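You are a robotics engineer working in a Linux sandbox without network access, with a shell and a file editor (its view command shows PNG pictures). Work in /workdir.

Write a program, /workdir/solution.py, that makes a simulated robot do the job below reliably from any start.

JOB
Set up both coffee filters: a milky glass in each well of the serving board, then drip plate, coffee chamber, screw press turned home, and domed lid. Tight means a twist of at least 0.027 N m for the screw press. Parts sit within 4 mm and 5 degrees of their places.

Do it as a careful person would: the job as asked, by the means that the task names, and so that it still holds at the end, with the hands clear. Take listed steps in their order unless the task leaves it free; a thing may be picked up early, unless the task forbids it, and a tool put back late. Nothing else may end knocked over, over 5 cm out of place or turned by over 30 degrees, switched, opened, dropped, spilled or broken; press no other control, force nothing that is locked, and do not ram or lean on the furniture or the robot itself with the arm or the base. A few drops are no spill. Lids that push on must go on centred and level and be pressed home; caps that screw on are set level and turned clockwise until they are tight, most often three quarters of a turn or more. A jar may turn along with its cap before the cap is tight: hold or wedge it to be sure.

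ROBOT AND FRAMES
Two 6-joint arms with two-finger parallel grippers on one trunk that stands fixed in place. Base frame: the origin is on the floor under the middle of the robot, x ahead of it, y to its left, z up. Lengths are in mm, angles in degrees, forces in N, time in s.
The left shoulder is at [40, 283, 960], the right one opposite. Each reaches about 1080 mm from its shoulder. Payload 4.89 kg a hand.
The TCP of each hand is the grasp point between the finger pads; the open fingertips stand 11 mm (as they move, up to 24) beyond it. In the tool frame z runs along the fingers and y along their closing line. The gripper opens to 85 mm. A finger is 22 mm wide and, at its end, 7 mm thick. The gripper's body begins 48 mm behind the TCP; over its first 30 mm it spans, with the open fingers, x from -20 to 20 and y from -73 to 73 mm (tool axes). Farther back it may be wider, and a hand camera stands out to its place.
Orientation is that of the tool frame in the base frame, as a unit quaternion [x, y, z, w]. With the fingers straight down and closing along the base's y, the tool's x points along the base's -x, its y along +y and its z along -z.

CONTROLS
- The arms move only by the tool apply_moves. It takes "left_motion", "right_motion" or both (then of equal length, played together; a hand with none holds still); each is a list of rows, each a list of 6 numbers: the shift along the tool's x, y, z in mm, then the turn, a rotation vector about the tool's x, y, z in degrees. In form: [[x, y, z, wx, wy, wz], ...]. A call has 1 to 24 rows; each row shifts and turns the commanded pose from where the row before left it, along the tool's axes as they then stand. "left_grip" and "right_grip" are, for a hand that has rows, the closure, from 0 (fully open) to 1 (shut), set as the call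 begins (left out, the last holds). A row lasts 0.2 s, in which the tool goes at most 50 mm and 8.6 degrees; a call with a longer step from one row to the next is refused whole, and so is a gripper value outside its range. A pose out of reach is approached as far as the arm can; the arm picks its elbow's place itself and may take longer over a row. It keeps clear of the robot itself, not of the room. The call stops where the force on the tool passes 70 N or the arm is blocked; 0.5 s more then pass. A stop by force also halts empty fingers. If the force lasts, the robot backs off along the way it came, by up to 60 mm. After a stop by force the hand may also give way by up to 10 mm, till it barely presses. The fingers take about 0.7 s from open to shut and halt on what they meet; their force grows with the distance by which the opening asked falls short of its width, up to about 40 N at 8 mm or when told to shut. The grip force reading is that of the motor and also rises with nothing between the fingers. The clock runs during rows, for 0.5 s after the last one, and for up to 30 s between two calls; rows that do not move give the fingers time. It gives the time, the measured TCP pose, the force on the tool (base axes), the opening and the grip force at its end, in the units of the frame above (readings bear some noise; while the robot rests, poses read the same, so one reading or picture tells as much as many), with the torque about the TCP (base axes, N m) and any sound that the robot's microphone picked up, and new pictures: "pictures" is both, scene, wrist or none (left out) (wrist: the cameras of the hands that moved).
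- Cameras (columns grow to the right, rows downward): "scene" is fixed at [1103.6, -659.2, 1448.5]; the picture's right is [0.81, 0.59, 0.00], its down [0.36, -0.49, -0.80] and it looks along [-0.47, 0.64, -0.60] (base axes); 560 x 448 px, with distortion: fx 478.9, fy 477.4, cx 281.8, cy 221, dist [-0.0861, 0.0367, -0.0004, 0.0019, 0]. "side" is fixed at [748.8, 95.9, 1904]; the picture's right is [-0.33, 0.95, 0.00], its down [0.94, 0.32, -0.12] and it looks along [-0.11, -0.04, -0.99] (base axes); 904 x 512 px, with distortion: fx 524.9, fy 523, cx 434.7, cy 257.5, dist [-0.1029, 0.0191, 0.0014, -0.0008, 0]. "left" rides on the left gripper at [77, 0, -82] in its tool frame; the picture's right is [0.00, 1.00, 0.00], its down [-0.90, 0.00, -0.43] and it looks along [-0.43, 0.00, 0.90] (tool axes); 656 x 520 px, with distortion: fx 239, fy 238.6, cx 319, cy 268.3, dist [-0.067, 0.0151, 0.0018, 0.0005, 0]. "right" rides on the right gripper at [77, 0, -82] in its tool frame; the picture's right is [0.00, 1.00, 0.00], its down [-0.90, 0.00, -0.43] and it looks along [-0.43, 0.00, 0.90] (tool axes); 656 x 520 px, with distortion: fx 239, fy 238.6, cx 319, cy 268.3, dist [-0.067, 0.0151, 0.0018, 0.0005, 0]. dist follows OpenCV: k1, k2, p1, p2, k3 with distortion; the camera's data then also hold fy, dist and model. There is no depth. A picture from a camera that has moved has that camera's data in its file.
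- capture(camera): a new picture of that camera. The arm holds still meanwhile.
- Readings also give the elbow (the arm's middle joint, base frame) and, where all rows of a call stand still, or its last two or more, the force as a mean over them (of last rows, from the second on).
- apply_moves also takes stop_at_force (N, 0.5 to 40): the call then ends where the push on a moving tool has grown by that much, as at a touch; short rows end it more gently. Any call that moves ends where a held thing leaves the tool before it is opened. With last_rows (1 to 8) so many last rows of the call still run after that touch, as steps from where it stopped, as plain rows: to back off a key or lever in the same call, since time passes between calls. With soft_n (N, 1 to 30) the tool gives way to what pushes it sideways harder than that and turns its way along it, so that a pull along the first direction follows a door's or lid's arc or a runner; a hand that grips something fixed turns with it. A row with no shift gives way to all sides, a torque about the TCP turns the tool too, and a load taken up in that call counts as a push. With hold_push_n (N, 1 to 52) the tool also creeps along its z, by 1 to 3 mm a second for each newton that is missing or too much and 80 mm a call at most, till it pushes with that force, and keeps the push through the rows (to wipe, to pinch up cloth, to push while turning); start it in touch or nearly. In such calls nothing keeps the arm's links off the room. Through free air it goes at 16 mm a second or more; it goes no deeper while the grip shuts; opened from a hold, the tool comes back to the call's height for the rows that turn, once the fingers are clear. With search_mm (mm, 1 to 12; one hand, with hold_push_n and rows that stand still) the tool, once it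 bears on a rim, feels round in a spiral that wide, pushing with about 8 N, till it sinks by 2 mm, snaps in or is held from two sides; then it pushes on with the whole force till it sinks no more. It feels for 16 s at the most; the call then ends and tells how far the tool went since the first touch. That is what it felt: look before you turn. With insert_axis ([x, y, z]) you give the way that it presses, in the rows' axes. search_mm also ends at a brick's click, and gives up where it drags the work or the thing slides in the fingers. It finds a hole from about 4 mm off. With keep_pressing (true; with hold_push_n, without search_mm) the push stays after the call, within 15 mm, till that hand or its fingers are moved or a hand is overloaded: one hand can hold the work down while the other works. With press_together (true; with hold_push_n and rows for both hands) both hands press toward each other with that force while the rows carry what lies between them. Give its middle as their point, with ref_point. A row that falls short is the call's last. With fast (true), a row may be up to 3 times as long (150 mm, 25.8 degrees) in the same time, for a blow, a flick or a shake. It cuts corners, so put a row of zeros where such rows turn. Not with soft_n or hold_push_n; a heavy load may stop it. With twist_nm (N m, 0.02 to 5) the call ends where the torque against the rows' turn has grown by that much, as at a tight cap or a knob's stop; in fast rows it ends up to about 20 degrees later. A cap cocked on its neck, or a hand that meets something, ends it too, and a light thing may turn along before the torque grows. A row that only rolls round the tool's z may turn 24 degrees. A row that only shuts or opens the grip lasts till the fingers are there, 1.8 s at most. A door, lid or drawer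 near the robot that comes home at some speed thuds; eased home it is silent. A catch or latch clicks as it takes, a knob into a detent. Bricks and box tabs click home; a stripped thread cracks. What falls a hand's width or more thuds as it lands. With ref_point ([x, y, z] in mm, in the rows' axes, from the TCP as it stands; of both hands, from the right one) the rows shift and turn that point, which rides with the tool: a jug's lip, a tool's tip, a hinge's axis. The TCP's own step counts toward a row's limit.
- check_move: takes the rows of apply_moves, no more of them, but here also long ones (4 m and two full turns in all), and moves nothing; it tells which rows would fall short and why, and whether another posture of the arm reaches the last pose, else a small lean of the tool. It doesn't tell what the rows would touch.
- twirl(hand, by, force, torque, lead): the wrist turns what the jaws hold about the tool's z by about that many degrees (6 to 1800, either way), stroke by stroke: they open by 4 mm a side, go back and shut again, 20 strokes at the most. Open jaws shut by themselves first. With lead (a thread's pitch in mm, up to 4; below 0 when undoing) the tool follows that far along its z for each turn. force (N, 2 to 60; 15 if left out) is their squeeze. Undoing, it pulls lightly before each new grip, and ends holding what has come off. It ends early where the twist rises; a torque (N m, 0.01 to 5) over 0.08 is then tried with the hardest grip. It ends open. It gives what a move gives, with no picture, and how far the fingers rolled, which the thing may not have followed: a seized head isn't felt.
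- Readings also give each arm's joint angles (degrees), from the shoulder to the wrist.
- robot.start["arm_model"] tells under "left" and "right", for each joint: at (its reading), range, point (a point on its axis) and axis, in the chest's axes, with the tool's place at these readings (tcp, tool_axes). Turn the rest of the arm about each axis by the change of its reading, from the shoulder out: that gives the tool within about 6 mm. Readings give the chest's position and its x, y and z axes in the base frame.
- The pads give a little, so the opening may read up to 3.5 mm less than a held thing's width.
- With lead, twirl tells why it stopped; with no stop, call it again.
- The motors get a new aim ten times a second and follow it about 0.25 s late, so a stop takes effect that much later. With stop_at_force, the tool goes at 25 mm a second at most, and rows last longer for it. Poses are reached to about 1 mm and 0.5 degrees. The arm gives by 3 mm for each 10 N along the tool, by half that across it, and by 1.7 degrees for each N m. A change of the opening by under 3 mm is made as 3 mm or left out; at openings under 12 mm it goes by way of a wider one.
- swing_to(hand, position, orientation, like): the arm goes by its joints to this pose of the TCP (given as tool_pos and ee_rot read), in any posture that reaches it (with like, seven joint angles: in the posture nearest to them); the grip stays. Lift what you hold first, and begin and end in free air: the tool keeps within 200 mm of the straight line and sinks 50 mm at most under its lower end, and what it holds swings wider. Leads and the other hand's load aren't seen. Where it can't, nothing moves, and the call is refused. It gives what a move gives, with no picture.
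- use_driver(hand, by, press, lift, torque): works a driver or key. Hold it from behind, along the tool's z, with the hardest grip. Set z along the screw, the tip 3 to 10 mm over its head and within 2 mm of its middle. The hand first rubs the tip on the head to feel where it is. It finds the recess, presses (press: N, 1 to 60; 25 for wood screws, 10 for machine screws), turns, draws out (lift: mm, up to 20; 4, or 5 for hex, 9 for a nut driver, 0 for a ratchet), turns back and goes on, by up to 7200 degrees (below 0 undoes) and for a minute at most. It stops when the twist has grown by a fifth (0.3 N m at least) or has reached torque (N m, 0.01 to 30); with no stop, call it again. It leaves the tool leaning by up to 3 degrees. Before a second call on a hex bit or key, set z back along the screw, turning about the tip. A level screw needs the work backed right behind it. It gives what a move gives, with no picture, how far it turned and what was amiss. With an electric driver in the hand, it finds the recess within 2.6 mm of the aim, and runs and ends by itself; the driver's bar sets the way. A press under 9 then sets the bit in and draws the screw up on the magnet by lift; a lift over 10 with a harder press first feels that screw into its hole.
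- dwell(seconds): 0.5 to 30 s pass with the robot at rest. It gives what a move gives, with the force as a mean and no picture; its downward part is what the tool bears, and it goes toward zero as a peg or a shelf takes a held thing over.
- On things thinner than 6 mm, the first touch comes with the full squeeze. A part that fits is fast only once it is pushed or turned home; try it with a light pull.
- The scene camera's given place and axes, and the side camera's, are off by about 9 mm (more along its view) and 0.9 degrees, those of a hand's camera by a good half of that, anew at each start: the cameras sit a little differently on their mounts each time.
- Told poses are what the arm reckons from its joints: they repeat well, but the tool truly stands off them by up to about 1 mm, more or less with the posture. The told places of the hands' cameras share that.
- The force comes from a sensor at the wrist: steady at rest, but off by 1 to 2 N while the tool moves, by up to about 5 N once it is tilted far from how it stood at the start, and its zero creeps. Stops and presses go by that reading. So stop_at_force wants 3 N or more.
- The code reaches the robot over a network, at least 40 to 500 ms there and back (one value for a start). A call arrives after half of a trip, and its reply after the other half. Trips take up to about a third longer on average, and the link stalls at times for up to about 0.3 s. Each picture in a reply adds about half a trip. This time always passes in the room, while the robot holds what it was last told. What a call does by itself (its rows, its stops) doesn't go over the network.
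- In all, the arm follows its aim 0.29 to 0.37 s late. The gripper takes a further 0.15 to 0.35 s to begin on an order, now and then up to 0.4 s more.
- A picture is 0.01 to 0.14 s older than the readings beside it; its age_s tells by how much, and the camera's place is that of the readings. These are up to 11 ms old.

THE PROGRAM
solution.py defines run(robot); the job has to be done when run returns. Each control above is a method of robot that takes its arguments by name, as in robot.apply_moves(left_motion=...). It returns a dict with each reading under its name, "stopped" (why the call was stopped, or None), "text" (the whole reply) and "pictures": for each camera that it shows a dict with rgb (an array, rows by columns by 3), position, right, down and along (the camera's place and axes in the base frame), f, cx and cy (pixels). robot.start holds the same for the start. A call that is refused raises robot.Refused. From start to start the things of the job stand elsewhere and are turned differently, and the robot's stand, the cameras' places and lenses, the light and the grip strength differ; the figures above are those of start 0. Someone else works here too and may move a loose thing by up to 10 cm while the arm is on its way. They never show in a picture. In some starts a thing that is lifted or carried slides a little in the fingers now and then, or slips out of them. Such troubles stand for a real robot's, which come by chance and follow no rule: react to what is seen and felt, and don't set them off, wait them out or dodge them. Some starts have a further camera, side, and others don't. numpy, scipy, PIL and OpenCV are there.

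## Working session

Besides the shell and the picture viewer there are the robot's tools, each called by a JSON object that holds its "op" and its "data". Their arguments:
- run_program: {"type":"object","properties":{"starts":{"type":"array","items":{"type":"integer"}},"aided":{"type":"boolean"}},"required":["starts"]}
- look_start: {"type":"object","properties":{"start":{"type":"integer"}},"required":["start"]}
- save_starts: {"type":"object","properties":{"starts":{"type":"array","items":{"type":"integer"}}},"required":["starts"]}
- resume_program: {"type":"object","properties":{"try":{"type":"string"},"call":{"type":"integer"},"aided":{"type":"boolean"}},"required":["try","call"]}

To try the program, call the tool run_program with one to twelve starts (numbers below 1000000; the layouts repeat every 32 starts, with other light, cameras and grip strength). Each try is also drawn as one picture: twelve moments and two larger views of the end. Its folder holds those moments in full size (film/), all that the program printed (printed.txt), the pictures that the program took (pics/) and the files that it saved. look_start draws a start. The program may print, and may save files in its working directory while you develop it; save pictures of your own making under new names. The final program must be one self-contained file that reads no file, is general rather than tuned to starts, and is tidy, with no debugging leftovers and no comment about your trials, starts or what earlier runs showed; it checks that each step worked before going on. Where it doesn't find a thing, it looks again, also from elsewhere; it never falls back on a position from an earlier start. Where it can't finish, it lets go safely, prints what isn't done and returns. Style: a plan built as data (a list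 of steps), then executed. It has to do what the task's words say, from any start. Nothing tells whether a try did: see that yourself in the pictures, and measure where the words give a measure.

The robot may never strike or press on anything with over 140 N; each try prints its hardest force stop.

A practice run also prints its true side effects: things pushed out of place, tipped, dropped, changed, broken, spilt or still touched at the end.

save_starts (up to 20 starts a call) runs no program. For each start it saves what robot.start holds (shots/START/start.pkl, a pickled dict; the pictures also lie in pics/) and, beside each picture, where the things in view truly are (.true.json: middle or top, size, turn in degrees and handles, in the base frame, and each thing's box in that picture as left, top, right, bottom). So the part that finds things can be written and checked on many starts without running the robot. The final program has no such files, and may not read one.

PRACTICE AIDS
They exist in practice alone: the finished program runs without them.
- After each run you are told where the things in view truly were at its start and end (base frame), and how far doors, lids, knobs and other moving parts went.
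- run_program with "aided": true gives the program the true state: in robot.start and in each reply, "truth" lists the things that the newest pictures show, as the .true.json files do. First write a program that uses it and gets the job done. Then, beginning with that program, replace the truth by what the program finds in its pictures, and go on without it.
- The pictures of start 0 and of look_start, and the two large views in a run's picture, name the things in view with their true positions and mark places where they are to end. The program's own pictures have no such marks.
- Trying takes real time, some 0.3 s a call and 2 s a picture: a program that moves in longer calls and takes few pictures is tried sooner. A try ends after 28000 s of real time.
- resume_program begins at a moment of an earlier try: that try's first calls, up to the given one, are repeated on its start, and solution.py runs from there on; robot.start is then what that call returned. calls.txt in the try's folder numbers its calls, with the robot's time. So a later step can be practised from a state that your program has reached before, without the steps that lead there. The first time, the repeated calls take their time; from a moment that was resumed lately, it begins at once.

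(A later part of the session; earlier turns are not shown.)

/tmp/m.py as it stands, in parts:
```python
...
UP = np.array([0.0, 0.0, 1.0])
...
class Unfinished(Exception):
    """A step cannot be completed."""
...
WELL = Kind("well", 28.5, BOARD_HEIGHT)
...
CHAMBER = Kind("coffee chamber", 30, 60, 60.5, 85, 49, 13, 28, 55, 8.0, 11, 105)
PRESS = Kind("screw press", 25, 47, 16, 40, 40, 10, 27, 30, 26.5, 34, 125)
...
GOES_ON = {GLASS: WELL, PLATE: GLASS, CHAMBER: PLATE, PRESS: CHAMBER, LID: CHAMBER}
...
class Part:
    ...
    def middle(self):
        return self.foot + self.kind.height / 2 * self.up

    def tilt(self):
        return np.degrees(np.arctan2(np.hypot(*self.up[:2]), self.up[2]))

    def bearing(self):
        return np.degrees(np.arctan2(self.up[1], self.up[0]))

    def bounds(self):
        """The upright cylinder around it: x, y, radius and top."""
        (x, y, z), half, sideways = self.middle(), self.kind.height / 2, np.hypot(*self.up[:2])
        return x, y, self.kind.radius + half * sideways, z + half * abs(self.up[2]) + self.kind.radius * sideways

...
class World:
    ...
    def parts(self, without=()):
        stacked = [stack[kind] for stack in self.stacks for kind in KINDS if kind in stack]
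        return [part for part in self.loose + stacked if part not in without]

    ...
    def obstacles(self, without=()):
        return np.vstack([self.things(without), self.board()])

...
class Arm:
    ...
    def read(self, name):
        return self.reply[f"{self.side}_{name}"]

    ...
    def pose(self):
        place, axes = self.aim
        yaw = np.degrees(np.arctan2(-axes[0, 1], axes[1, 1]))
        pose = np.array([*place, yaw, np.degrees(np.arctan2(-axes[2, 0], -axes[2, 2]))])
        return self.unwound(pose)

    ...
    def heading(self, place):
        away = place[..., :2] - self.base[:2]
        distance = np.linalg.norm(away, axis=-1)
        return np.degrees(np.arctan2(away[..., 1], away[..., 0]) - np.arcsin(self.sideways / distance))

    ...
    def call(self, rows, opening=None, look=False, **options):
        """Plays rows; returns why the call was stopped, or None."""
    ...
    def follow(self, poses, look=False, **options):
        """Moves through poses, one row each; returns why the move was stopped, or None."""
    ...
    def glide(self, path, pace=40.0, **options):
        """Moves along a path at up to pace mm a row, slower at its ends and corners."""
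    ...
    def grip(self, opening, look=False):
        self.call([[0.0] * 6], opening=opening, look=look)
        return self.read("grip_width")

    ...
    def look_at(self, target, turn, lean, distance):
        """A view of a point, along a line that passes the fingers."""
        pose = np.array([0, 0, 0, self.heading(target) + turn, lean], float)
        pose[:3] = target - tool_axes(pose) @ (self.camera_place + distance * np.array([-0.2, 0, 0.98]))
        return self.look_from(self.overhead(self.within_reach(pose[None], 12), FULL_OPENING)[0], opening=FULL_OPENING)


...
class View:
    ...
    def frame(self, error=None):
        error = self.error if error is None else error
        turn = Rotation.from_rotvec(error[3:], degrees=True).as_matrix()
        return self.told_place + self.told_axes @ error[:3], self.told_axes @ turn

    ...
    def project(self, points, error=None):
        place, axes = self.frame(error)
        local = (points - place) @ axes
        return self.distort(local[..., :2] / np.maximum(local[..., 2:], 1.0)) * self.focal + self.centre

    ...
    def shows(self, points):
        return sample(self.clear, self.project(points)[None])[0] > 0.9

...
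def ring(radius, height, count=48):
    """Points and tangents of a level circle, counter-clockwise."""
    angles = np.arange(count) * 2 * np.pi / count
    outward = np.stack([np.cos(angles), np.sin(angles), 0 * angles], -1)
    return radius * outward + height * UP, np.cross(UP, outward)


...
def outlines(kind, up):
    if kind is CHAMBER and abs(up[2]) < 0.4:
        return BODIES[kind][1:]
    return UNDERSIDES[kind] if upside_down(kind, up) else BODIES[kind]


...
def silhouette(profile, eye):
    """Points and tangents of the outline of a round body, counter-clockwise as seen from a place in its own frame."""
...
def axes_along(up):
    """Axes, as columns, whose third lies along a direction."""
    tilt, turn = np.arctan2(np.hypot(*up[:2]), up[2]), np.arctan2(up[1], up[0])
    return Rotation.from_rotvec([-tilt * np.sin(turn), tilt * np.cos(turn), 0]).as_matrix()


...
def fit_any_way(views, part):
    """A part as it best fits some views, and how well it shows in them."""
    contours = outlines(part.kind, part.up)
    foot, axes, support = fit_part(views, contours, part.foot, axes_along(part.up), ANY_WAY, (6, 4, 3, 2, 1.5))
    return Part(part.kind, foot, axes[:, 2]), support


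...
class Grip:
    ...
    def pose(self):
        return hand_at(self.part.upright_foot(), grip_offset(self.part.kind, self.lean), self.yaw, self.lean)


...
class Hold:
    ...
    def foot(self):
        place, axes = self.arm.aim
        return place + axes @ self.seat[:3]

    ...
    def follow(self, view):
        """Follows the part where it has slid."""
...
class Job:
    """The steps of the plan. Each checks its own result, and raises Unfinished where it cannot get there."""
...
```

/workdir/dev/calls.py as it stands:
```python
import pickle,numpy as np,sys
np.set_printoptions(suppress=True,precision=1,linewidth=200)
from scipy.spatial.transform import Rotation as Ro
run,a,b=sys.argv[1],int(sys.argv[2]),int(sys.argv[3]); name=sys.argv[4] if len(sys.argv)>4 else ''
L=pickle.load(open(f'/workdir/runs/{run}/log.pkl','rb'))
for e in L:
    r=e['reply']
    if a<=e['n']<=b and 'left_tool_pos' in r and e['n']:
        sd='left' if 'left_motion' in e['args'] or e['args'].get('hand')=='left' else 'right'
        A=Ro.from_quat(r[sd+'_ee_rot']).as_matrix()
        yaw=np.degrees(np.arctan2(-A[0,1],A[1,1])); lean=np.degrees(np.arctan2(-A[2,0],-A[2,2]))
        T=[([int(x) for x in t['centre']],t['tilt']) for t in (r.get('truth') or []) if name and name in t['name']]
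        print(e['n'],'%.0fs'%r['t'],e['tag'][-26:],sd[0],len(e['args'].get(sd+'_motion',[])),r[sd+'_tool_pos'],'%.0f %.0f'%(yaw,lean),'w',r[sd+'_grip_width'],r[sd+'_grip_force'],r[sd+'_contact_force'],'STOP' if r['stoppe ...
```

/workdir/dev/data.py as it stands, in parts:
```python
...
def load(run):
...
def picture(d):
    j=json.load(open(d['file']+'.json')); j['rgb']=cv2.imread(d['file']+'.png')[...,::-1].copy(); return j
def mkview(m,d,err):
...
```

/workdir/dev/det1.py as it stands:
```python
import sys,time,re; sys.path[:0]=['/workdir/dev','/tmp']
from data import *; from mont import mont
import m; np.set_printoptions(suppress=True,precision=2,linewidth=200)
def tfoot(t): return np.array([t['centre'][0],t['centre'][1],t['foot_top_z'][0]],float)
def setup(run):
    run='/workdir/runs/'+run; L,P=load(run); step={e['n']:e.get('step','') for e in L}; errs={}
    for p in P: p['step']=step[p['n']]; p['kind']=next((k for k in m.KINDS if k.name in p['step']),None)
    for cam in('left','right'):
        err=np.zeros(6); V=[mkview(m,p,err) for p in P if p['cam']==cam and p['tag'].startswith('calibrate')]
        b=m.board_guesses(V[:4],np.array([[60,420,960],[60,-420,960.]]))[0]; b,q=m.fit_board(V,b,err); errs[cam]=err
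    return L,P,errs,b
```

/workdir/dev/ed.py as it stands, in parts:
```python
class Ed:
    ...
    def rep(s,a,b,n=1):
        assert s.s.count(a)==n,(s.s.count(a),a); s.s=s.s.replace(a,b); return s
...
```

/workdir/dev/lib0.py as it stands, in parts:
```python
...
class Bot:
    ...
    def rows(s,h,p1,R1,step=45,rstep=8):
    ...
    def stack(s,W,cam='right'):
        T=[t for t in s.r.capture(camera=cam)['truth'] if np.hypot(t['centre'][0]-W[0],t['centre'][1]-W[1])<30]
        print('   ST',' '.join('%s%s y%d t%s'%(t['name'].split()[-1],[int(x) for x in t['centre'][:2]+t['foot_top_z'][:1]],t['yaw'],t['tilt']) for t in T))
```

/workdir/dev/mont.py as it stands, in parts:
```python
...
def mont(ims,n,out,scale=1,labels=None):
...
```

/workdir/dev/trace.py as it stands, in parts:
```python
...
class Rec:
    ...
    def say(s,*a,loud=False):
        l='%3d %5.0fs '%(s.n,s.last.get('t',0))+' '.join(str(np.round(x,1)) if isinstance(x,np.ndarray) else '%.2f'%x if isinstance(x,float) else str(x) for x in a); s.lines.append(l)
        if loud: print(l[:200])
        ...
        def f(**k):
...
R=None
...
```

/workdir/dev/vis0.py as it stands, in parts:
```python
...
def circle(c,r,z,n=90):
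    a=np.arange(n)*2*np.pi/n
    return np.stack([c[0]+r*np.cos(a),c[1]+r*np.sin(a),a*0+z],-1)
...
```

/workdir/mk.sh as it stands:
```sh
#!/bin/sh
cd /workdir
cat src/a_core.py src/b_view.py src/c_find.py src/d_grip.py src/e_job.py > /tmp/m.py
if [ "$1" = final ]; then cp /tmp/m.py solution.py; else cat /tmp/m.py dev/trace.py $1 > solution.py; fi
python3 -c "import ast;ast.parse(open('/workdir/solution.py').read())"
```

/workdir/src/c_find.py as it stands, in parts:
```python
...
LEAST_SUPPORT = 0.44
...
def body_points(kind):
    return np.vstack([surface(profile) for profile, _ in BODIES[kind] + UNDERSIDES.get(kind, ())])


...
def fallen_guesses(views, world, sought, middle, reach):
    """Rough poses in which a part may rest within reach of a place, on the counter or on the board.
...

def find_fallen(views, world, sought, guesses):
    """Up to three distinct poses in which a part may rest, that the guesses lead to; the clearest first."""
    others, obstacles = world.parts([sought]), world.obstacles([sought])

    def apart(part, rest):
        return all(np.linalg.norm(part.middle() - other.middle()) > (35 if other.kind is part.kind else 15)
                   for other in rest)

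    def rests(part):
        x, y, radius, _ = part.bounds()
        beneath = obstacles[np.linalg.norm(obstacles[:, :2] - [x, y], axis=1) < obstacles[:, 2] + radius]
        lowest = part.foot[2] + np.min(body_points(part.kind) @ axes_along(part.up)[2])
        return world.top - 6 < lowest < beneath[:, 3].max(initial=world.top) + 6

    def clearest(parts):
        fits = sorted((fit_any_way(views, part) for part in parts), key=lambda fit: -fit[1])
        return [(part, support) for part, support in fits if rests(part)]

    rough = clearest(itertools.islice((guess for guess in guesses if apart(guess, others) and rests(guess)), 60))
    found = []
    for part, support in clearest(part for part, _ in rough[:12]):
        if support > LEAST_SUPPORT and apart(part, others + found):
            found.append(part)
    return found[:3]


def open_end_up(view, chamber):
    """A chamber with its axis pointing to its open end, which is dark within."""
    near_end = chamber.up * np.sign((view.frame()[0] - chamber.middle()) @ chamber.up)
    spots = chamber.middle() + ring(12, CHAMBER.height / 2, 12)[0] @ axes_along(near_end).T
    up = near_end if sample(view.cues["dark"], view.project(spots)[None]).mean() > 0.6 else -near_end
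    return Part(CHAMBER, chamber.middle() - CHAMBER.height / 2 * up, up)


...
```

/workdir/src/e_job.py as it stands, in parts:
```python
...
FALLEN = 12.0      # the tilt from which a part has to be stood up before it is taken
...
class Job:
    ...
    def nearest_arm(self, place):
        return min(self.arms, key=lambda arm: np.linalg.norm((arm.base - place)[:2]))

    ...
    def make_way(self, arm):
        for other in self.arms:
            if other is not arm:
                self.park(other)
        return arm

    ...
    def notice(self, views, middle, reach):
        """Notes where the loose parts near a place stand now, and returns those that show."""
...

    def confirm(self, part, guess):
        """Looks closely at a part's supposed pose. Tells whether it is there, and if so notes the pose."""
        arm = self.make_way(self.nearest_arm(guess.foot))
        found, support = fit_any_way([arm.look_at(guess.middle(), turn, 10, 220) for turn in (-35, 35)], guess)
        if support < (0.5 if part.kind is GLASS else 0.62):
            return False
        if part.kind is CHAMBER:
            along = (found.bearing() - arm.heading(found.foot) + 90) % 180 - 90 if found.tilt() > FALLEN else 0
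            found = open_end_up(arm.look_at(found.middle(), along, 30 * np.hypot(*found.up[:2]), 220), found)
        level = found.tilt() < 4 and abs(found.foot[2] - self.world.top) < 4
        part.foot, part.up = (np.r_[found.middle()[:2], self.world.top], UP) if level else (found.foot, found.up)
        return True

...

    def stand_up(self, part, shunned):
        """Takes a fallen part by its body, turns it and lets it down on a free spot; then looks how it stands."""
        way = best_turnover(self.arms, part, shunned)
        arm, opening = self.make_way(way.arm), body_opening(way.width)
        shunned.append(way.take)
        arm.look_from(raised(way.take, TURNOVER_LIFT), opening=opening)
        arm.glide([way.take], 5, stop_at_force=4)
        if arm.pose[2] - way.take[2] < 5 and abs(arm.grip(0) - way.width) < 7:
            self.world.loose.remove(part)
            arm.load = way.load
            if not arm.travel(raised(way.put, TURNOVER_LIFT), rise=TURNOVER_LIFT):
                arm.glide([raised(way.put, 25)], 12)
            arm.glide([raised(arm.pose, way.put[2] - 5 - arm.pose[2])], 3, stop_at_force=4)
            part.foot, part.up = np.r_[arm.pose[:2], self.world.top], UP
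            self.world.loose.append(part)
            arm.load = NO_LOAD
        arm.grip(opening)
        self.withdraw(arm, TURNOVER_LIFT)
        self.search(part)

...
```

{"op": "resume_program", "data": {"try": "025_start2", "call": 172, "aided": true}}

```text
start 2: the program ran to its end; ended at 726 s after 56 calls; force stops 0; side effects: none; picture: runs/030_start2/film.png
truly, at the start (base frame, mm): milky glass middle [892.0, 227.0, 842.0], turned -102.0 degrees; drip plate middle [824.0, 347.0, 809.0], turned 61.0 degrees; coffee chamber middle [708.0, 349.0, 830.0], turned 28.0 degrees; domed lid middle [718.0, 133.0, 818.0], turned -56.0 degrees; milky glass middle [891.0, -202.0, 842.0], turned -100.0 degrees; drip plate middle [888.0, -325.0, 809.0], turned 170.0 degrees; coffee chamber middle [725.0, -310.0, 830.0], turned 151.0 degrees; domed lid middle [792.0, -175.0, 818.0], turned -162.0 degrees; screw press middle [712.0, -52.0, 823.0], turned -160.0 degrees; screw press middle [729.0, 31.0, 823.0], turned 96.0 degrees; serving board middle [855.0, -10.0, 809.0], turned -90.0 degrees
truly, at the end (base frame, mm): milky glass middle [854.0, 47.0, 850.0], turned -115.0 degrees; drip plate middle [853.0, 46.0, 896.0], turned 47.0 degrees; coffee chamber middle [853.0, 46.0, 925.0], turned -1.0 degrees; domed lid middle [718.0, 133.0, 818.0], turned -56.0 degrees; milky glass middle [855.0, -69.0, 850.0], turned -90.0 degrees; drip plate middle [856.0, -69.0, 896.0], turned 167.0 degrees; coffee chamber middle [857.0, -69.0, 925.0], turned 174.0 degrees; domed lid middle [792.0, -175.0, 818.0], turned -162.0 degrees; screw press middle [857.0, -69.0, 945.0], turned 155.0 degrees; screw press middle [729.0, 31.0, 823.0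], turned 96.0 degrees
truly, parts that move: utensil drawer slides from 0 (shut) to 315 (open) mm: 0 at the start, 0 to 0 on the way, 0 at the end; spoon drawer slides from 0 (shut) to 315 (open) mm: 0 at the start, 0 to 0 on the way, 0 at the end
 11   566s   searched screw press [793.1 -15.5 814. ] 110.61 err [ 1.1 -0.5 -1. ] tilt 109
 11   566s   turnover right 677.26 [785.8 -14.4 830.9  -8.4  40. ] [730.6 -72.9 832.9  17.1  40. ]
 17   584s !! carry_to/pick/stand_up stopped in row 11 (right hand): the force on the tool changed by as much as was asked; the commanded pose now lies on the row's line, as far along as the tool got 
 26   620s   searched screw press [736.9 -67.7 813.4] 109.90 err [ 0.9  0.3 -1.6] tilt 109
 26   620s   turnover left 105.19 [730.7 -44.8 825.6 -75.1  35. ] [ 745.2  -49.8  847.2 -129.4  -55. ]
 33   649s !! carry_to/pick/stand_up stopped in row 10 (left hand): the force on the tool changed by as much as was asked; the commanded pose now lies on the row's line, as far along as the tool got [
 43   692s   searched screw press [747.6 -49.1 822.5] 0.00 err [ 0.6 -1.1 -0.5] tilt 0
Both filters are set up.
```

```bash
cd /workdir; grep confirm runs/029_start1/trace.txt; cat > /tmp/s14.py <<'E'
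import sys; sys.path[:0]=['/workdir/dev']
from det1 import *
import cv2
L0,P0,errs,b=setup('025_start1'); L,P=load('/workdir/runs/029_start1'); k=m.LID; rows=[]
for ns,c,tl in (((25,26),[475.7,-107.8,821.4],132.6),((27,28),[522.1,-151.8,810.7],114.8)):
    V=[mkview(m,p,errs[p['cam']]) for p in P if p['n'] in ns]; c=np.array(c); tl=np.radians(tl); fits=[]
    for a in np.radians(np.arange(0,360,10)):
        up=np.array([np.sin(tl)*np.cos(a),np.sin(tl)*np.sin(a),np.cos(tl)]); fits.append(m.fit_any_way(V,m.Part(k,c-18.5*up,up)))
    p,s=max(fits,key=lambda f:f[1]); print(s,p.middle(),p.up); ax=m.axes_along(p.up); f=p.foot
    for v in V:
        px=v.project(c[None])[0]; r=int(239*60/np.linalg.norm(v.frame()[0]-c)); S=280/(2*r)
        im=cv2.resize(cv2.getRectSubPix(v.rgb,(2*r,2*r),tuple(map(float,px))),(280,280),interpolation=cv2.INTER_CUBIC)
        for prof,_ in m.outlines(k,p.up):
            pts,_=m.silhouette(prof,(v.frame()[0]-f)@ax); pts=f+pts@ax.T; pts=pts[v.shows(pts)]
            for q in ((v.project(pts)-px)*S+139.5)[::2]: cv2.circle(im,tuple(np.round(q).astype(int)),1,(255,0,0),-1)
        rows.append(im)
mont(rows,4,'v/a.png')
E
python3 /tmp/s14.py
```

```text
 11  1138s   confirm domed lid 0.86 [ 674.6 -222.   817.6] 176.63
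 26  1199s   confirm domed lid 0.55 [ 475.7 -107.8  821.4] 132.56
 28  1207s   confirm domed lid 0.63 [ 522.1 -151.8  810.7] 114.82
0.5833333333333334 [ 475.79 -107.79  821.09] [-0.16  0.72 -0.67]
0.39880952380952384 [ 519.65 -150.58  806.85] [-0.94  0.01 -0.34]
```

View /workdir/v/a.png

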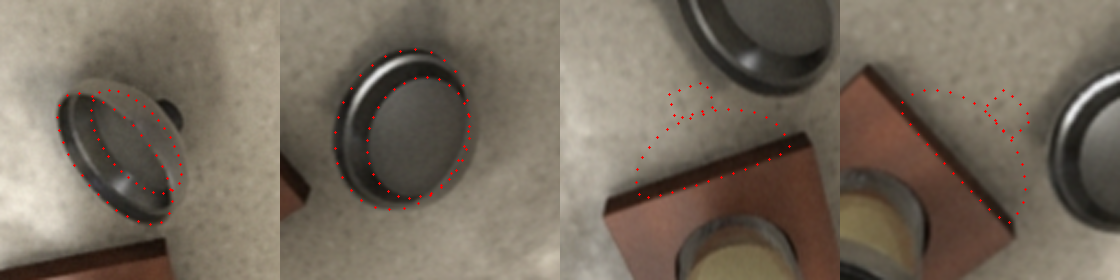

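```bash
cd /workdir; python3 - <<'E'
import sys; sys.path.insert(0,'/workdir/dev')
from ed import Ed
with Ed('c_find.py') as e:
    s=open('/workdir/src/c_find.py').read()
    e.rep(s[s.index('def find_fallen'):s.index('def open_end_up')],'''def could_rest(part, world, sought):
    """Whether a pose has a part neither sunk into the counter nor floating over it and over what stands there."""
    (x, y, radius, _), obstacles = part.bounds(), world.obstacles([sought])
    beneath = obstacles[np.linalg.norm(obstacles[:, :2] - [x, y], axis=1) < obstacles[:, 2] + radius]
    lowest = part.foot[2] + np.min(body_points(part.kind) @ axes_along(part.up)[2])
    return world.top - 6 < lowest < beneath[:, 3].max(initial=world.top) + 6


def find_fallen(views, world, sought, guesses):
    """Up to three distinct poses in which a part may rest, that the guesses lead to; the clearest first."""
    def possible(part, found=()):
        return could_rest(part, world, sought) and all(
            np.linalg.norm(part.middle() - other.middle()) > (35 if other.kind is part.kind else 15)
            for other in (*world.parts([sought]), *found))

    def clearest(parts, count):
        fits = [fit_any_way(views, part) for part in itertools.islice(filter(possible, parts), count)]
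        return sorted(fits, key=lambda fit: -fit[1])

    found = []
    for part, support in clearest((part for part, _ in clearest(guesses, 60)), 12):
        if support > LEAST_SUPPORT and possible(part, found):
            found.append(part)
    return found[:3]


''')
with Ed('e_job.py') as e:
    s=open('/workdir/src/e_job.py').read()
    e.rep(s[s.index('    def confirm('):s.index('    def stand_up(')],'''    def candidates(self, part):
        """Looks ever farther around a part's last place. Yields poses that it may have, and how well each shows."""
        kind, last = part.kind, np.r_[part.middle()[:2], self.world.top]
        seats = [Part(kind, stack[GOES_ON[kind]].foot + kind.rise * UP) for stack in self.world.stacks
                 if np.linalg.norm(stack[WELL].foot - last) < 150]
        for middle in (last, *last + ring(220, 0, 6)[0]):
            arm = self.make_way(self.nearest_arm(middle))
            views = [arm.look_at(np.r_[max(spot[0], arm.base[0] + 240), spot[1:]], 0, 10, 300)
                     for spot in middle + ring(70, 0, 4)[0]]
            self.notice(views, middle, 170)
            guesses = itertools.chain([part], seats, fallen_guesses(views, self.world, part, middle, 150))
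            for guess in find_fallen(views, self.world, part, guesses):
                arm = self.make_way(self.nearest_arm(guess.foot))
                found, support = fit_any_way([arm.look_at(guess.middle(), turn, 10, 220) for turn in (-35, 35)], guess)
                if could_rest(found, self.world, part):
                    yield found, support

    def search(self, part):
        """Finds a part that is not where it was; it may have fallen over."""
        found, best = None, 0.5
        for candidate, support in self.candidates(part):
            if support > best:
                found, best = candidate, support
            if best > 0.65:
                break
        if found is None:
            raise Unfinished(f"the {part.kind.name} is not to be found")
        if part.kind is CHAMBER:
            arm = self.make_way(self.nearest_arm(found.foot))
            along = (found.bearing() - arm.heading(found.foot) + 90) % 180 - 90 if found.tilt() > FALLEN else 0
            found = open_end_up(arm.look_at(found.middle(), along, 30 * np.hypot(*found.up[:2]), 220), found)
        level = found.tilt() < 4 and abs(found.foot[2] - self.world.top) < 4
        part.foot, part.up = (np.r_[found.middle()[:2], self.world.top], UP) if level else (found.foot, found.up)

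''')
E
./mk.sh /tmp/xr1.py
```

```text
(no output)
```

{"op": "resume_program", "data": {"try": "025_start1", "call": 405, "aided": true}}

```text
start 1: the program ran to its end; ended at 1308 s after 58 calls; force stops 0; side effects: none; picture: runs/031_start1/film.png
truly, at the start (base frame, mm): milky glass middle [807.0, -146.0, 842.0], turned 22.0 degrees; drip plate middle [947.0, -36.0, 809.0], turned -16.0 degrees; coffee chamber middle [1026.0, -167.0, 830.0], turned 34.0 degrees; domed lid middle [740.0, -26.0, 818.0], turned 170.0 degrees; milky glass middle [448.0, -186.0, 842.0], turned 104.0 degrees; drip plate middle [332.0, -175.0, 809.0], turned 171.0 degrees; coffee chamber middle [347.0, -48.0, 830.0], turned -14.0 degrees; domed lid middle [478.0, -78.0, 818.0], turned 80.0 degrees; screw press middle [896.0, -199.0, 823.0], turned 18.0 degrees; screw press middle [643.0, -42.0, 823.0], turned -42.0 degrees; mixing bowl middle [570.0, -350.0, 827.0], turned -180.0 degrees; pork piece middle [417.0, -349.0, 825.0], turned 90.0 degrees; pork piece middle [390.0, -378.0, 824.0], turned 0.0 degrees; pork bowl middle [390.0, -350.0, 833.0], turned -180.0 degrees; lime half middle [728.0, -340.0, 821.0], turned -90.0 degrees; lime half middle [760.0, -371.0, 820.0], turned 0.0 degrees
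truly, at the end (base frame, mm): milky glass middle [700.0, -153.0, 850.0], turned 22.0 degrees; drip plate middle [699.0, -155.0, 896.0], turned 171.0 degrees; coffee chamber middle [699.0, -155.0, 925.0], turned -124.0 degrees; domed lid middle [740.0, -26.0, 818.0], turned 170.0 degrees; milky glass middle [585.0, -155.0, 850.0], turned 112.0 degrees; drip plate middle [584.0, -155.0, 896.0], turned 155.0 degrees; coffee chamber middle [583.0, -155.0, 925.0], turned -109.0 degrees; domed lid middle [583.0, -155.0, 968.0], turned 157.0 degrees; screw press middle [699.0, -155.0, 940.0], turned -160.0 degrees; pork piece middle [417.0, -349.0, 825.0], turned 90.0 degrees; pork piece middle [390.0, -378.0, 824.0], turned 0.0 degrees; pork bowl middle [390.0, -350.0, 833.0], turned -180.0 degrees; pork piece middle [390.0, -322.0, 824.0], turned -180.0 degrees; pork piece middle [362.0, -350.0, 824.0], turned -90.0 degrees; mixing bowl middle [570.0, -350.0, 827.0], turned -180.0 degrees; lime half middle [728.0, -340.0, 821.0], turned -90.0 degrees
truly, parts that move: utensil drawer slides from 0 (shut) to 315 (open) mm: 0 at the start, 0 to 0 on the way, 0 at the end
 11  1137s   searched domed lid [ 674.5 -221.9  818.3] 176.47 err [ 1.5 -0.9  0.3] tilt 180
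 11  1137s   turnover right 422.80 [ 675.3 -225.4  837.9   96.3   35. ] [488.1 -46.6 837.6  42.3 -55. ]
 18  1160s !! carry_to/pick/stand_up stopped in row 11 (right hand): the force on the tool changed by as much as was asked; the commanded pose now lies on the row's line, as far along as the tool got 
 27  1199s   searched domed lid [431.9 -90.1 820.1] 130.02 err [ 0.9 -1.1  1.1] tilt 133
 27  1199s   turnover left 66.81 [427.9 -91.1 833.1  14.5 -55. ] [420.  -92.4 826.9 -42.5  40. ]
 34  1233s !! carry_to/pick/stand_up stopped in row 10 (left hand): the force on the tool changed by as much as was asked; the commanded pose now lies on the row's line, as far along as the tool got [
 44  1273s   searched domed lid [417.8 -91.2 818.6] 0.00 err [ 1.8 -1.2  0.6] tilt 0
Both filters are set up.
```

```bash
cd /workdir; rm -rf /tmp/src_031; cp -r src /tmp/src_031; cat > dev/x_undo.py <<'E'
# practice only: measures the torque that undoes the first press, then tightens it again
_tut=Job.turn_until_tight; _probed=[]
def _probe(job,arm,pose,lean,low,high,push):
    tight=_tut(job,arm,pose,lean,low,high,push)
    if tight and not _probed:
        _probed.append(1); mid=(low+high)/2; arm.grip(0); f0=arm.read('contact_force')[2]
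        arm.glide([pose(mid,-6)],4); arm.call([[0.0]*6]*3); t0=arm.read('ft_torque')[2]; f=arm.read('contact_force')[2]-f0; T=[]
        for a in (1,2,3,4,6,8,10,13,16,20,25,30,40):
            arm.follow([pose(mid+a,-6)]); T.append(arm.read('ft_torque')[2]-t0)
        R.say('UNDO push %.1f lean %d'%(f,lean),' '.join('%.3f'%t for t in T),loud=True)
        arm.glide([pose(mid+40,0)],5); arm.grip(PRESS.width+9); arm.glide([pose(mid,0)],5)
        tight=_tut(job,arm,pose,lean,low,high,push)
    return tight
Job.turn_until_tight=_probe
E
./mk.sh dev/x_undo.py
```

```text
(no output)
```

{"op": "run_program", "data": {"starts": [35,36,37,38,39,42], "aided": true}}

```text
start 35: the program ran to its end; ended at 809 s after 313 calls; force stops 0; side effects: none; picture: runs/032_start35/film.png
truly, at the start (base frame, mm): milky glass middle [845.0, 185.0, 842.0], turned -64.0 degrees; drip plate middle [868.0, 319.0, 809.0], turned -162.0 degrees; coffee chamber middle [718.0, 372.0, 830.0], turned 16.0 degrees; domed lid middle [725.0, 160.0, 818.0], turned 133.0 degrees; milky glass middle [835.0, -169.0, 842.0], turned -93.0 degrees; drip plate middle [899.0, -272.0, 809.0], turned -78.0 degrees; coffee chamber middle [726.0, -338.0, 830.0], turned 83.0 degrees; domed lid middle [740.0, -203.0, 818.0], turned -158.0 degrees; screw press middle [706.0, 15.0, 823.0], turned -97.0 degrees; screw press middle [700.0, -91.0, 823.0], turned -43.0 degrees
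truly, at the end (base frame, mm): milky glass middle [855.0, 48.0, 850.0], turned -75.0 degrees; drip plate middle [856.0, 47.0, 896.0], turned 132.0 degrees; coffee chamber middle [856.0, 47.0, 925.0], turned -77.0 degrees; domed lid middle [856.0, 48.0, 968.0], turned 127.0 degrees; milky glass middle [856.0, -69.0, 850.0], turned -87.0 degrees; drip plate middle [856.0, -69.0, 896.0], turned -170.0 degrees; coffee chamber middle [855.0, -68.0, 925.0], turned 1.0 degrees; domed lid middle [855.0, -69.0, 968.0], turned -150.0 degrees; screw press middle [856.0, 47.0, 940.0], turned -157.0 degrees; screw press middle [855.0, -68.0, 940.0], turned -130.0 degrees
truly, parts that move: utensil drawer slides from 0 (shut) to 315 (open) mm: 0 at the start, 0 to 0 on the way, 0 at the end; spoon drawer slides from 0 (shut) to 315 (open) mm: 0 at the start, 0 to 0 on the way, 0 at the end
 58   213s    again drip plate None [867.4 318.7 799.6] err [74.4 52.7  0.1] tilt 0
 59   215s   reach False left cost 5.00 [867.4 318.7 818.8   2.3   5. ]
 60   218s   MOVED drip plate [867.4 318.7 799.6] [792.4 265.7 799.6] err [-0.6 -0.3  0.1] tilt 0
 60   218s   reach False left cost 6.80 [792.3 265.7 818.8 -27.7   5. ]
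183   502s UNDO push 9.8 lean 0 -0.040 -0.040 -0.060 -0.050 -0.060 -0.060 -0.030 -0.030 -0.030 -0.030 -0.020 -0.020 0.010
Both filters are set up.

start 36: the program ran to its end; ended at 856 s after 314 calls; force stops 0; side effects: none; picture: runs/032_start36/film.png
truly, at the start (base frame, mm): milky glass middle [877.0, 174.0, 842.0], turned -33.0 degrees; drip plate middle [845.0, 307.0, 809.0], turned -122.0 degrees; coffee chamber middle [733.0, 327.0, 830.0], turned 116.0 degrees; domed lid middle [693.0, 201.0, 818.0], turned 59.0 degrees; milky glass middle [858.0, -190.0, 842.0], turned 91.0 degrees; drip plate middle [897.0, -298.0, 809.0], turned -29.0 degrees; coffee chamber middle [739.0, -318.0, 830.0], turned -106.0 degrees; domed lid middle [768.0, -183.0, 818.0], turned 10.0 degrees; screw press middle [731.0, 97.0, 823.0], turned 9.0 degrees; screw press middle [716.0, -3.0, 823.0], turned 131.0 degrees; juice glass middle [1000.0, 265.0, 848.0], turned -90.0 degrees; serving board middle [855.0, -10.0, 809.0], turned -90.0 degrees
truly, at the end (base frame, mm): milky glass middle [855.0, 48.0, 850.0], turned -43.0 degrees; drip plate middle [856.0, 49.0, 896.0], turned 129.0 degrees; coffee chamber middle [856.0, 48.0, 925.0], turned 2.0 degrees; domed lid middle [855.0, 48.0, 968.0], turned 51.0 degrees; milky glass middle [855.0, -68.0, 850.0], turned 99.0 degrees; drip plate middle [855.0, -68.0, 896.0], turned 127.0 degrees; coffee chamber middle [855.0, -68.0, 925.0], turned 54.0 degrees; domed lid middle [854.0, -69.0, 968.0], turned 17.0 degrees; screw press middle [856.0, 48.0, 940.0], turned -83.0 degrees; screw press middle [855.0, -68.0, 940.0], turned -75.0 degrees
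truly, parts that move: utensil drawer slides from 0 (shut) to 315 (open) mm: 0 at the start, 0 to 0 on the way, 0 at the end; spoon drawer slides from 0 (shut) to 315 (open) mm: 0 at the start, 0 to 0 on the way, 0 at the end
185   533s UNDO push 9.5 lean 0 -0.030 -0.020 -0.030 -0.020 -0.030 -0.040 -0.040 0.010 -0.010 0.000 -0.010 -0.020 -0.010
213   596s   lowered False [ 0.9 -0.7 33. ] seat [856.6  48.1 920.9] yaw -16.26
214   599s    support screw press 0.29 true [0.  1.3 0.9] 3
214   599s    SLID [-1.9  0.   2.  -0.1] 0.62
215   602s    support screw press 0.53 true [-0.2  0.7  0.6] 3
Both filters are set up.

start 37: the program ran to its end; ended at 716 s after 308 calls; force stops 0; side effects: none; picture: runs/032_start37/film.png
truly, at the start (base frame, mm): milky glass middle [846.0, -150.0, 842.0], turned -87.0 degrees; drip plate middle [983.0, -100.0, 809.0], turned -131.0 degrees; coffee chamber middle [970.0, 16.0, 830.0], turned 62.0 degrees; domed lid middle [874.0, 22.0, 818.0], turned 176.0 degrees; milky glass middle [524.0, -101.0, 842.0], turned -156.0 degrees; drip plate middle [407.0, -144.0, 809.0], turned -51.0 degrees; coffee chamber middle [379.0, -26.0, 830.0], turned -22.0 degrees; domed lid middle [564.0, 46.0, 818.0], turned -22.0 degrees; screw press middle [762.0, -4.0, 823.0], turned 67.0 degrees; screw press middle [679.0, 43.0, 823.0], turned -98.0 degrees; mixing bowl middle [620.0, -300.0, 827.0], turned -180.0 degrees; lime half middle [778.0, -290.0, 821.0], turned -90.0 degrees; lime half middle [810.0, -321.0, 820.0], turned 0.0 degrees; lime plate middle [810.0, -290.0, 812.0], turned -180.0 degrees; pork piece middle [466.0, -299.0, 825.0], turned 90.0 degrees; lime half middle [810.0, -259.0, 820.0], turned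 -180.0 degrees
truly, at the end (base frame, mm): milky glass middle [750.0, -105.0, 850.0], turned -83.0 degrees; drip plate middle [748.0, -105.0, 896.0], turned 46.0 degrees; coffee chamber middle [749.0, -105.0, 925.0], turned -120.0 degrees; domed lid middle [748.0, -105.0, 968.0], turned 165.0 degrees; milky glass middle [634.0, -105.0, 850.0], turned -154.0 degrees; drip plate middle [633.0, -106.0, 896.0], turned 108.0 degrees; coffee chamber middle [632.0, -105.0, 925.0], turned 161.0 degrees; domed lid middle [632.0, -106.0, 968.0], turned -30.0 degrees; screw press middle [749.0, -105.0, 940.0], turned -117.0 degrees; screw press middle [632.0, -105.0, 940.0], turned 81.0 degrees; pork piece middle [440.0, -328.0, 824.0], turned 0.0 degrees; pork bowl middle [440.0, -300.0, 833.0], turned 180.0 degrees; pork piece middle [412.0, -300.0, 824.0], turned -90.0 degrees; pork piece middle [466.0, -299.0, 825.0], turned 90.0 degrees; pork piece middle [440.0, -272.0, 824.0], turned 180.0 degrees; mixing bowl middle [620.0, -300.0, 827.0], turned -180.0 degrees
truly, parts that move: utensil drawer slides from 0 (shut) to 315 (open) mm: 0 at the start, 0 to 0 on the way, 0 at the end
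 47   173s    again drip plate None [ 983.5 -100.1  799.9] err [ 0.5 -0.1  0.4] tilt 0
 48   175s   reach False right cost 33.40 [ 983.  -100.3  821.5   26.2   25. ]
102   317s    SLID [ 1.1 -0.   1.   2.6] 0.76
103   320s    support screw press 0.60 true [ 1.1 -0.2  0.3] 3
183   463s UNDO push 11.2 lean 0 -0.010 -0.030 -0.030 -0.030 -0.040 -0.040 -0.040 -0.040 -0.030 -0.040 -0.030 -0.020 -0.020
Both filters are set up.

start 38: the program ran to its end; ended at 749 s after 303 calls; force stops 0; side effects: none; picture: runs/032_start38/film.png
truly, at the start (base frame, mm): milky glass middle [831.0, 122.0, 842.0], turned -132.0 degrees; drip plate middle [804.0, 244.0, 809.0], turned 173.0 degrees; coffee chamber middle [819.0, 381.0, 830.0], turned 12.0 degrees; domed lid middle [693.0, 202.0, 818.0], turned -11.0 degrees; milky glass middle [748.0, -220.0, 842.0], turned 174.0 degrees; drip plate middle [826.0, -352.0, 809.0], turned -123.0 degrees; coffee chamber middle [708.0, -375.0, 830.0], turned -114.0 degrees; domed lid middle [649.0, -263.0, 818.0], turned 131.0 degrees; screw press middle [696.0, 9.0, 823.0], turned 45.0 degrees; screw press middle [684.0, -108.0, 823.0], turned 162.0 degrees; juice glass middle [950.0, 215.0, 848.0], turned -90.0 degrees; serving board middle [805.0, -60.0, 809.0], turned -90.0 degrees
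truly, at the end (base frame, mm): milky glass middle [806.0, -2.0, 850.0], turned -141.0 degrees; drip plate middle [807.0, -1.0, 896.0], turned 69.0 degrees; coffee chamber middle [806.0, -2.0, 925.0], turned -83.0 degrees; domed lid middle [806.0, -1.0, 968.0], turned -9.0 degrees; milky glass middle [806.0, -119.0, 850.0], turned -180.0 degrees; drip plate middle [805.0, -119.0, 896.0], turned 114.0 degrees; coffee chamber middle [805.0, -119.0, 925.0], turned 127.0 degrees; domed lid middle [805.0, -119.0, 968.0], turned 143.0 degrees; screw press middle [806.0, -2.0, 940.0], turned -55.0 degrees; screw press middle [805.0, -119.0, 940.0], turned 34.0 degrees
truly, parts that move: utensil drawer slides from 0 (shut) to 315 (open) mm: 0 at the start, 0 to 0 on the way, 0 at the end; spoon drawer slides from 0 (shut) to 315 (open) mm: 0 at the start, 0 to 0 on the way, 0 at the end
 85   284s    SLID [ 1.3 -0.  -1.1  0.1] 0.93
180   473s UNDO push 10.6 lean 0 -0.040 -0.050 -0.060 -0.040 -0.040 -0.050 -0.050 -0.040 -0.060 -0.030 -0.040 -0.020 -0.030
Both filters are set up.

start 39: the program ran to its end; ended at 676 s after 305 calls; force stops 0; side effects: none; picture: runs/032_start39/film.png
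truly, at the start (base frame, mm): milky glass middle [804.0, 128.0, 842.0], turned 165.0 degrees; drip plate middle [850.0, 297.0, 809.0], turned -66.0 degrees; coffee chamber middle [722.0, 322.0, 830.0], turned 11.0 degrees; domed lid middle [692.0, 176.0, 818.0], turned -179.0 degrees; milky glass middle [827.0, -230.0, 842.0], turned 84.0 degrees; drip plate middle [816.0, -346.0, 809.0], turned -98.0 degrees; coffee chamber middle [695.0, -387.0, 830.0], turned -141.0 degrees; domed lid middle [678.0, -187.0, 818.0], turned 7.0 degrees; screw press middle [710.0, 39.0, 823.0], turned -104.0 degrees; screw press middle [668.0, -59.0, 823.0], turned -126.0 degrees; pork piece middle [972.0, -310.0, 824.0], turned -90.0 degrees; juice glass middle [950.0, 215.0, 848.0], turned -90.0 degrees; pork piece middle [1000.0, -339.0, 824.0], turned 0.0 degrees; pork bowl middle [1000.0, -310.0, 833.0], turned -90.0 degrees; serving board middle [805.0, -60.0, 809.0], turned -90.0 degrees; pork piece middle [999.0, -284.0, 825.0], turned 180.0 degrees
truly, at the end (base frame, mm): milky glass middle [806.0, -2.0, 850.0], turned 171.0 degrees; drip plate middle [806.0, -4.0, 896.0], turned -153.0 degrees; coffee chamber middle [806.0, -3.0, 925.0], turned -80.0 degrees; domed lid middle [805.0, -3.0, 968.0], turned 171.0 degrees; milky glass middle [806.0, -118.0, 850.0], turned 91.0 degrees; drip plate middle [807.0, -118.0, 896.0], turned -175.0 degrees; coffee chamber middle [806.0, -118.0, 925.0], turned 149.0 degrees; domed lid middle [806.0, -118.0, 968.0], turned 11.0 degrees; screw press middle [806.0, -3.0, 940.0], turned 169.0 degrees; screw press middle [806.0, -118.0, 940.0], turned 151.0 degrees
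truly, parts that move: utensil drawer slides from 0 (shut) to 315 (open) mm: 0 at the start, 0 to 0 on the way, 0 at the end; spoon drawer slides from 0 (shut) to 315 (open) mm: 0 at the start, 0 to 0 on the way, 0 at the end
 33   135s   MOVED milky glass [804.  128.1 800.3] [884.4 127.3 800.3] err [-0.6  0.3  0.8] tilt 0
 33   135s   reach False left cost 0.00 [884.4 127.3 877.1 -11.8   0. ]
180   436s UNDO push 10.4 lean 0 0.000 -0.020 -0.030 -0.040 -0.040 -0.040 -0.020 -0.020 -0.030 -0.030 -0.010 0.000 -0.010
Both filters are set up.

start 42: the program ran to its end; ended at 194 s after 58 calls; force stops 0; side effects: none; picture: runs/032_start42/film.png
truly, at the start (base frame, mm): milky glass middle [825.0, 148.0, 842.0], turned -101.0 degrees; drip plate middle [882.0, 273.0, 809.0], turned 80.0 degrees; coffee chamber middle [768.0, 324.0, 830.0], turned -95.0 degrees; domed lid middle [685.0, 96.0, 818.0], turned 155.0 degrees; milky glass middle [895.0, -186.0, 842.0], turned -146.0 degrees; drip plate middle [893.0, -338.0, 809.0], turned 75.0 degrees; coffee chamber middle [735.0, -314.0, 830.0], turned -97.0 degrees; domed lid middle [723.0, -218.0, 818.0], turned 3.0 degrees; screw press middle [766.0, -33.0, 823.0], turned 79.0 degrees; screw press middle [687.0, -78.0, 823.0], turned -160.0 degrees; juice glass middle [1000.0, 265.0, 848.0], turned -90.0 degrees; serving board middle [855.0, -10.0, 809.0], turned -90.0 degrees
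truly, at the end (base frame, mm): milky glass middle [825.0, 148.0, 842.0], turned -101.0 degrees; drip plate middle [882.0, 273.0, 809.0], turned 80.0 degrees; coffee chamber middle [768.0, 324.0, 830.0], turned -95.0 degrees; domed lid middle [685.0, 96.0, 818.0], turned 155.0 degrees; milky glass middle [863.0, -189.0, 842.0], turned -154.0 degrees; drip plate middle [893.0, -338.0, 809.0], turned 75.0 degrees; coffee chamber middle [735.0, -314.0, 830.0], turned -97.0 degrees; domed lid middle [723.0, -218.0, 818.0], turned 3.0 degrees; screw press middle [766.0, -33.0, 823.0], turned 79.0 degrees; screw press middle [687.0, -78.0, 823.0], turned -160.0 degrees
truly, parts that move: utensil drawer slides from 0 (shut) to 315 (open) mm: 0 at the start, 0 to 0 on the way, 0 at the end
 25   121s    support milky glass 0.21 true [ 2.1 -2.5 15.2] 4
 26   124s    support milky glass 0.26 true [ 1.6 -2.7 14.9] 3
 26   124s   lowered False [ 1.3 -0.4 24.9] seat [854.1 -68.3 808.1] yaw 15.02
 27   127s    support milky glass 0.07 true [ 7.4  0.5 12.3] 9
 27   127s    again well None [854.1 -68.3 800.1] 
 28   131s    support milky glass 0.09 true [ 6.4  1.2 12.1] 9
 28   131s    again well None [854.1 -68.3 800.1] 
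 29   135s    support milky glass 0.10 true [ 6.9  0.9 12.5] 9
 30   138s    support milky glass 0.15 true [ 7.3  0.9 12.5] 9
 32   141s   lowered False [ 1.2  0.8 21.6] seat [861.6 -76.2 808.1] yaw 14.38
 33   143s    support milky glass 0.10 true [ 9.2  1.1 11.4] 14
 34   146s    support milky glass 0.11 true [ 9.5  1.7 10.7] 13
 36   149s   lowered False [ 0.5  1.3 21. ] seat [864.1 -82.7 808.1] yaw 13.92
 37   151s    support milky glass 0.15 true [11.1  1.3  9.3] 16
 38   155s    support milky glass 0.10 true [11.7  0.7  9.8] 16
 40   157s   lowered False [ 1.2  0.7 20.2] seat [866.4 -84.4 808.1] yaw 13.80
 41   160s    support milky glass 0.11 true [11.9  1.3  9.1] 18
 42   163s    support milky glass 0.12 true [12.8  1.1  9.6] 18
 44   165s   lowered False [ 1.7  0.9 20.6] seat [863.3 -85.4 808.1] yaw 13.74
 45   168s    support milky glass 0.20 true [13.9  0.8  9. ] 20
 46   171s    support milky glass 0.13 true [14.2  1.3  8.7] 19
 48   174s   lowered False [ 0.6 -0.2 20.4] seat [865.3 -84.1 808.1] yaw 13.71
 49   176s    support milky glass 0.13 true [14.7  1.2  7.6] 22
 50   179s    support milky glass 0.15 true [15.   1.6  7.8] 21
 52   182s   lowered False [ 0.6  0.5 19.6] seat [865.9 -87.9 808.1] yaw 13.65
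Could not set the milky glass of filter 1: it does not go into its seat.
Not done: set the milky glass of filter 1; set the milky glass of filter 2; set the drip plate of filter 1; set the drip plate of filter 2; set the coffee chamber of filter 1; set the coffee chamber of filter 2; set the screw press of filter 1; turn the screw press of filter 1 home; set the screw press of filter 2; turn the screw press of filter 2 home; set the domed lid of filter 1; set the domed lid of filter 2; inspect both filters.
 54   185s !! clear_hands stopped in row 5 (right hand): the force on the tool changed by as much as was asked; the commanded pose now lies on the row's line, as far along as the tool got []
```

```bash
cd /workdir; python3 dev/calls.py 032_start42 23 27 glass | cut -c1-200; cat > /tmp/s15.py <<'E'
import sys; sys.path[:0]=['/workdir/dev']
from det1 import *
L,P,errs,b=setup('032_start42')
mont([picture(p)['rgb'][130:470,150:490] for p in P if p['n'] in (24,25,27,30)],4,'v/a.png',labels=(24,25,27,30))
E
python3 /tmp/s15.py; grep -h "support.*true" runs/0{16,19,2,3}*/trace.txt | sed 's/[][]/ /g' | awk '{n=NF; if ($(n-1)>2.5 && $(n-1)<30) print $4,$5,$(n-3),$(n-2),$(n-1),$n}' | sort -k5 -n | awk '!s[$1 $2 int($5)]++' | tail -22
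```

```text
23 116s rt/carry_to/pick/reach_for r 14 [895.7, -185.2, 876.9] 7 -0 w 85.1 0.0 [0.4, -0.5, 0.2]  [([825, 148, 842], 0), ([895, -186, 842], 0)]
24 118s et_part/carry_to/pick/grip r 1 [895.7, -185.1, 877.2] 7 -0 w 61.2 36.7 [0.3, -0.6, 0.8]  [([825, 148, 842], 0), ([895, -186, 842], 0)]
25 121s o/put/sight_seat/look_from r 9 [898.7, -109.5, 929.4] 15 -0 w 61.2 36.6 [0.2, -0.4, -1.8]  [([825, 148, 842], 0), ([897, -113, 879], 4)]
26 124s rry_to/put/lower/look_from r 7 [855.4, -68.6, 910.6] 15 0 w 61.2 36.9 [3.3, -1.8, 5.3]  [([825, 148, 842], 0), ([855, -72, 860], 3)]
27 127s o/put/sight_seat/look_from r 7 [899.4, -108.9, 924.8] 15 -0 w 61.2 36.6 [0.9, -0.3, -1.9]  [([825, 148, 842], 0), ([891, -110, 877], 9)]
milky glass 0.8 0. 2.8 0
coffee chamber -0.3 -0.2 3.8 0
coffee chamber -0.5 0.3 4.1 0
screw press -0.1 -0.2 5.7 0
screw press 0.9 -0.2 6.2 1
milky glass 14.7 1.2 7.6 22
milky glass 14.2 1.3 8.7 19
milky glass 13.9 0.8 9. 20
screw press 1.2 0.2 10.3 1
milky glass 9.5 1.7 10.7 13
milky glass 9.2 1.1 11.4 14
screw press 1.3 0. 11.4 1
milky glass 6.4 1.2 12.1 9
milky glass 1.6 -2.7 14.9 3
milky glass 2.1 -2.5 15.2 4
```

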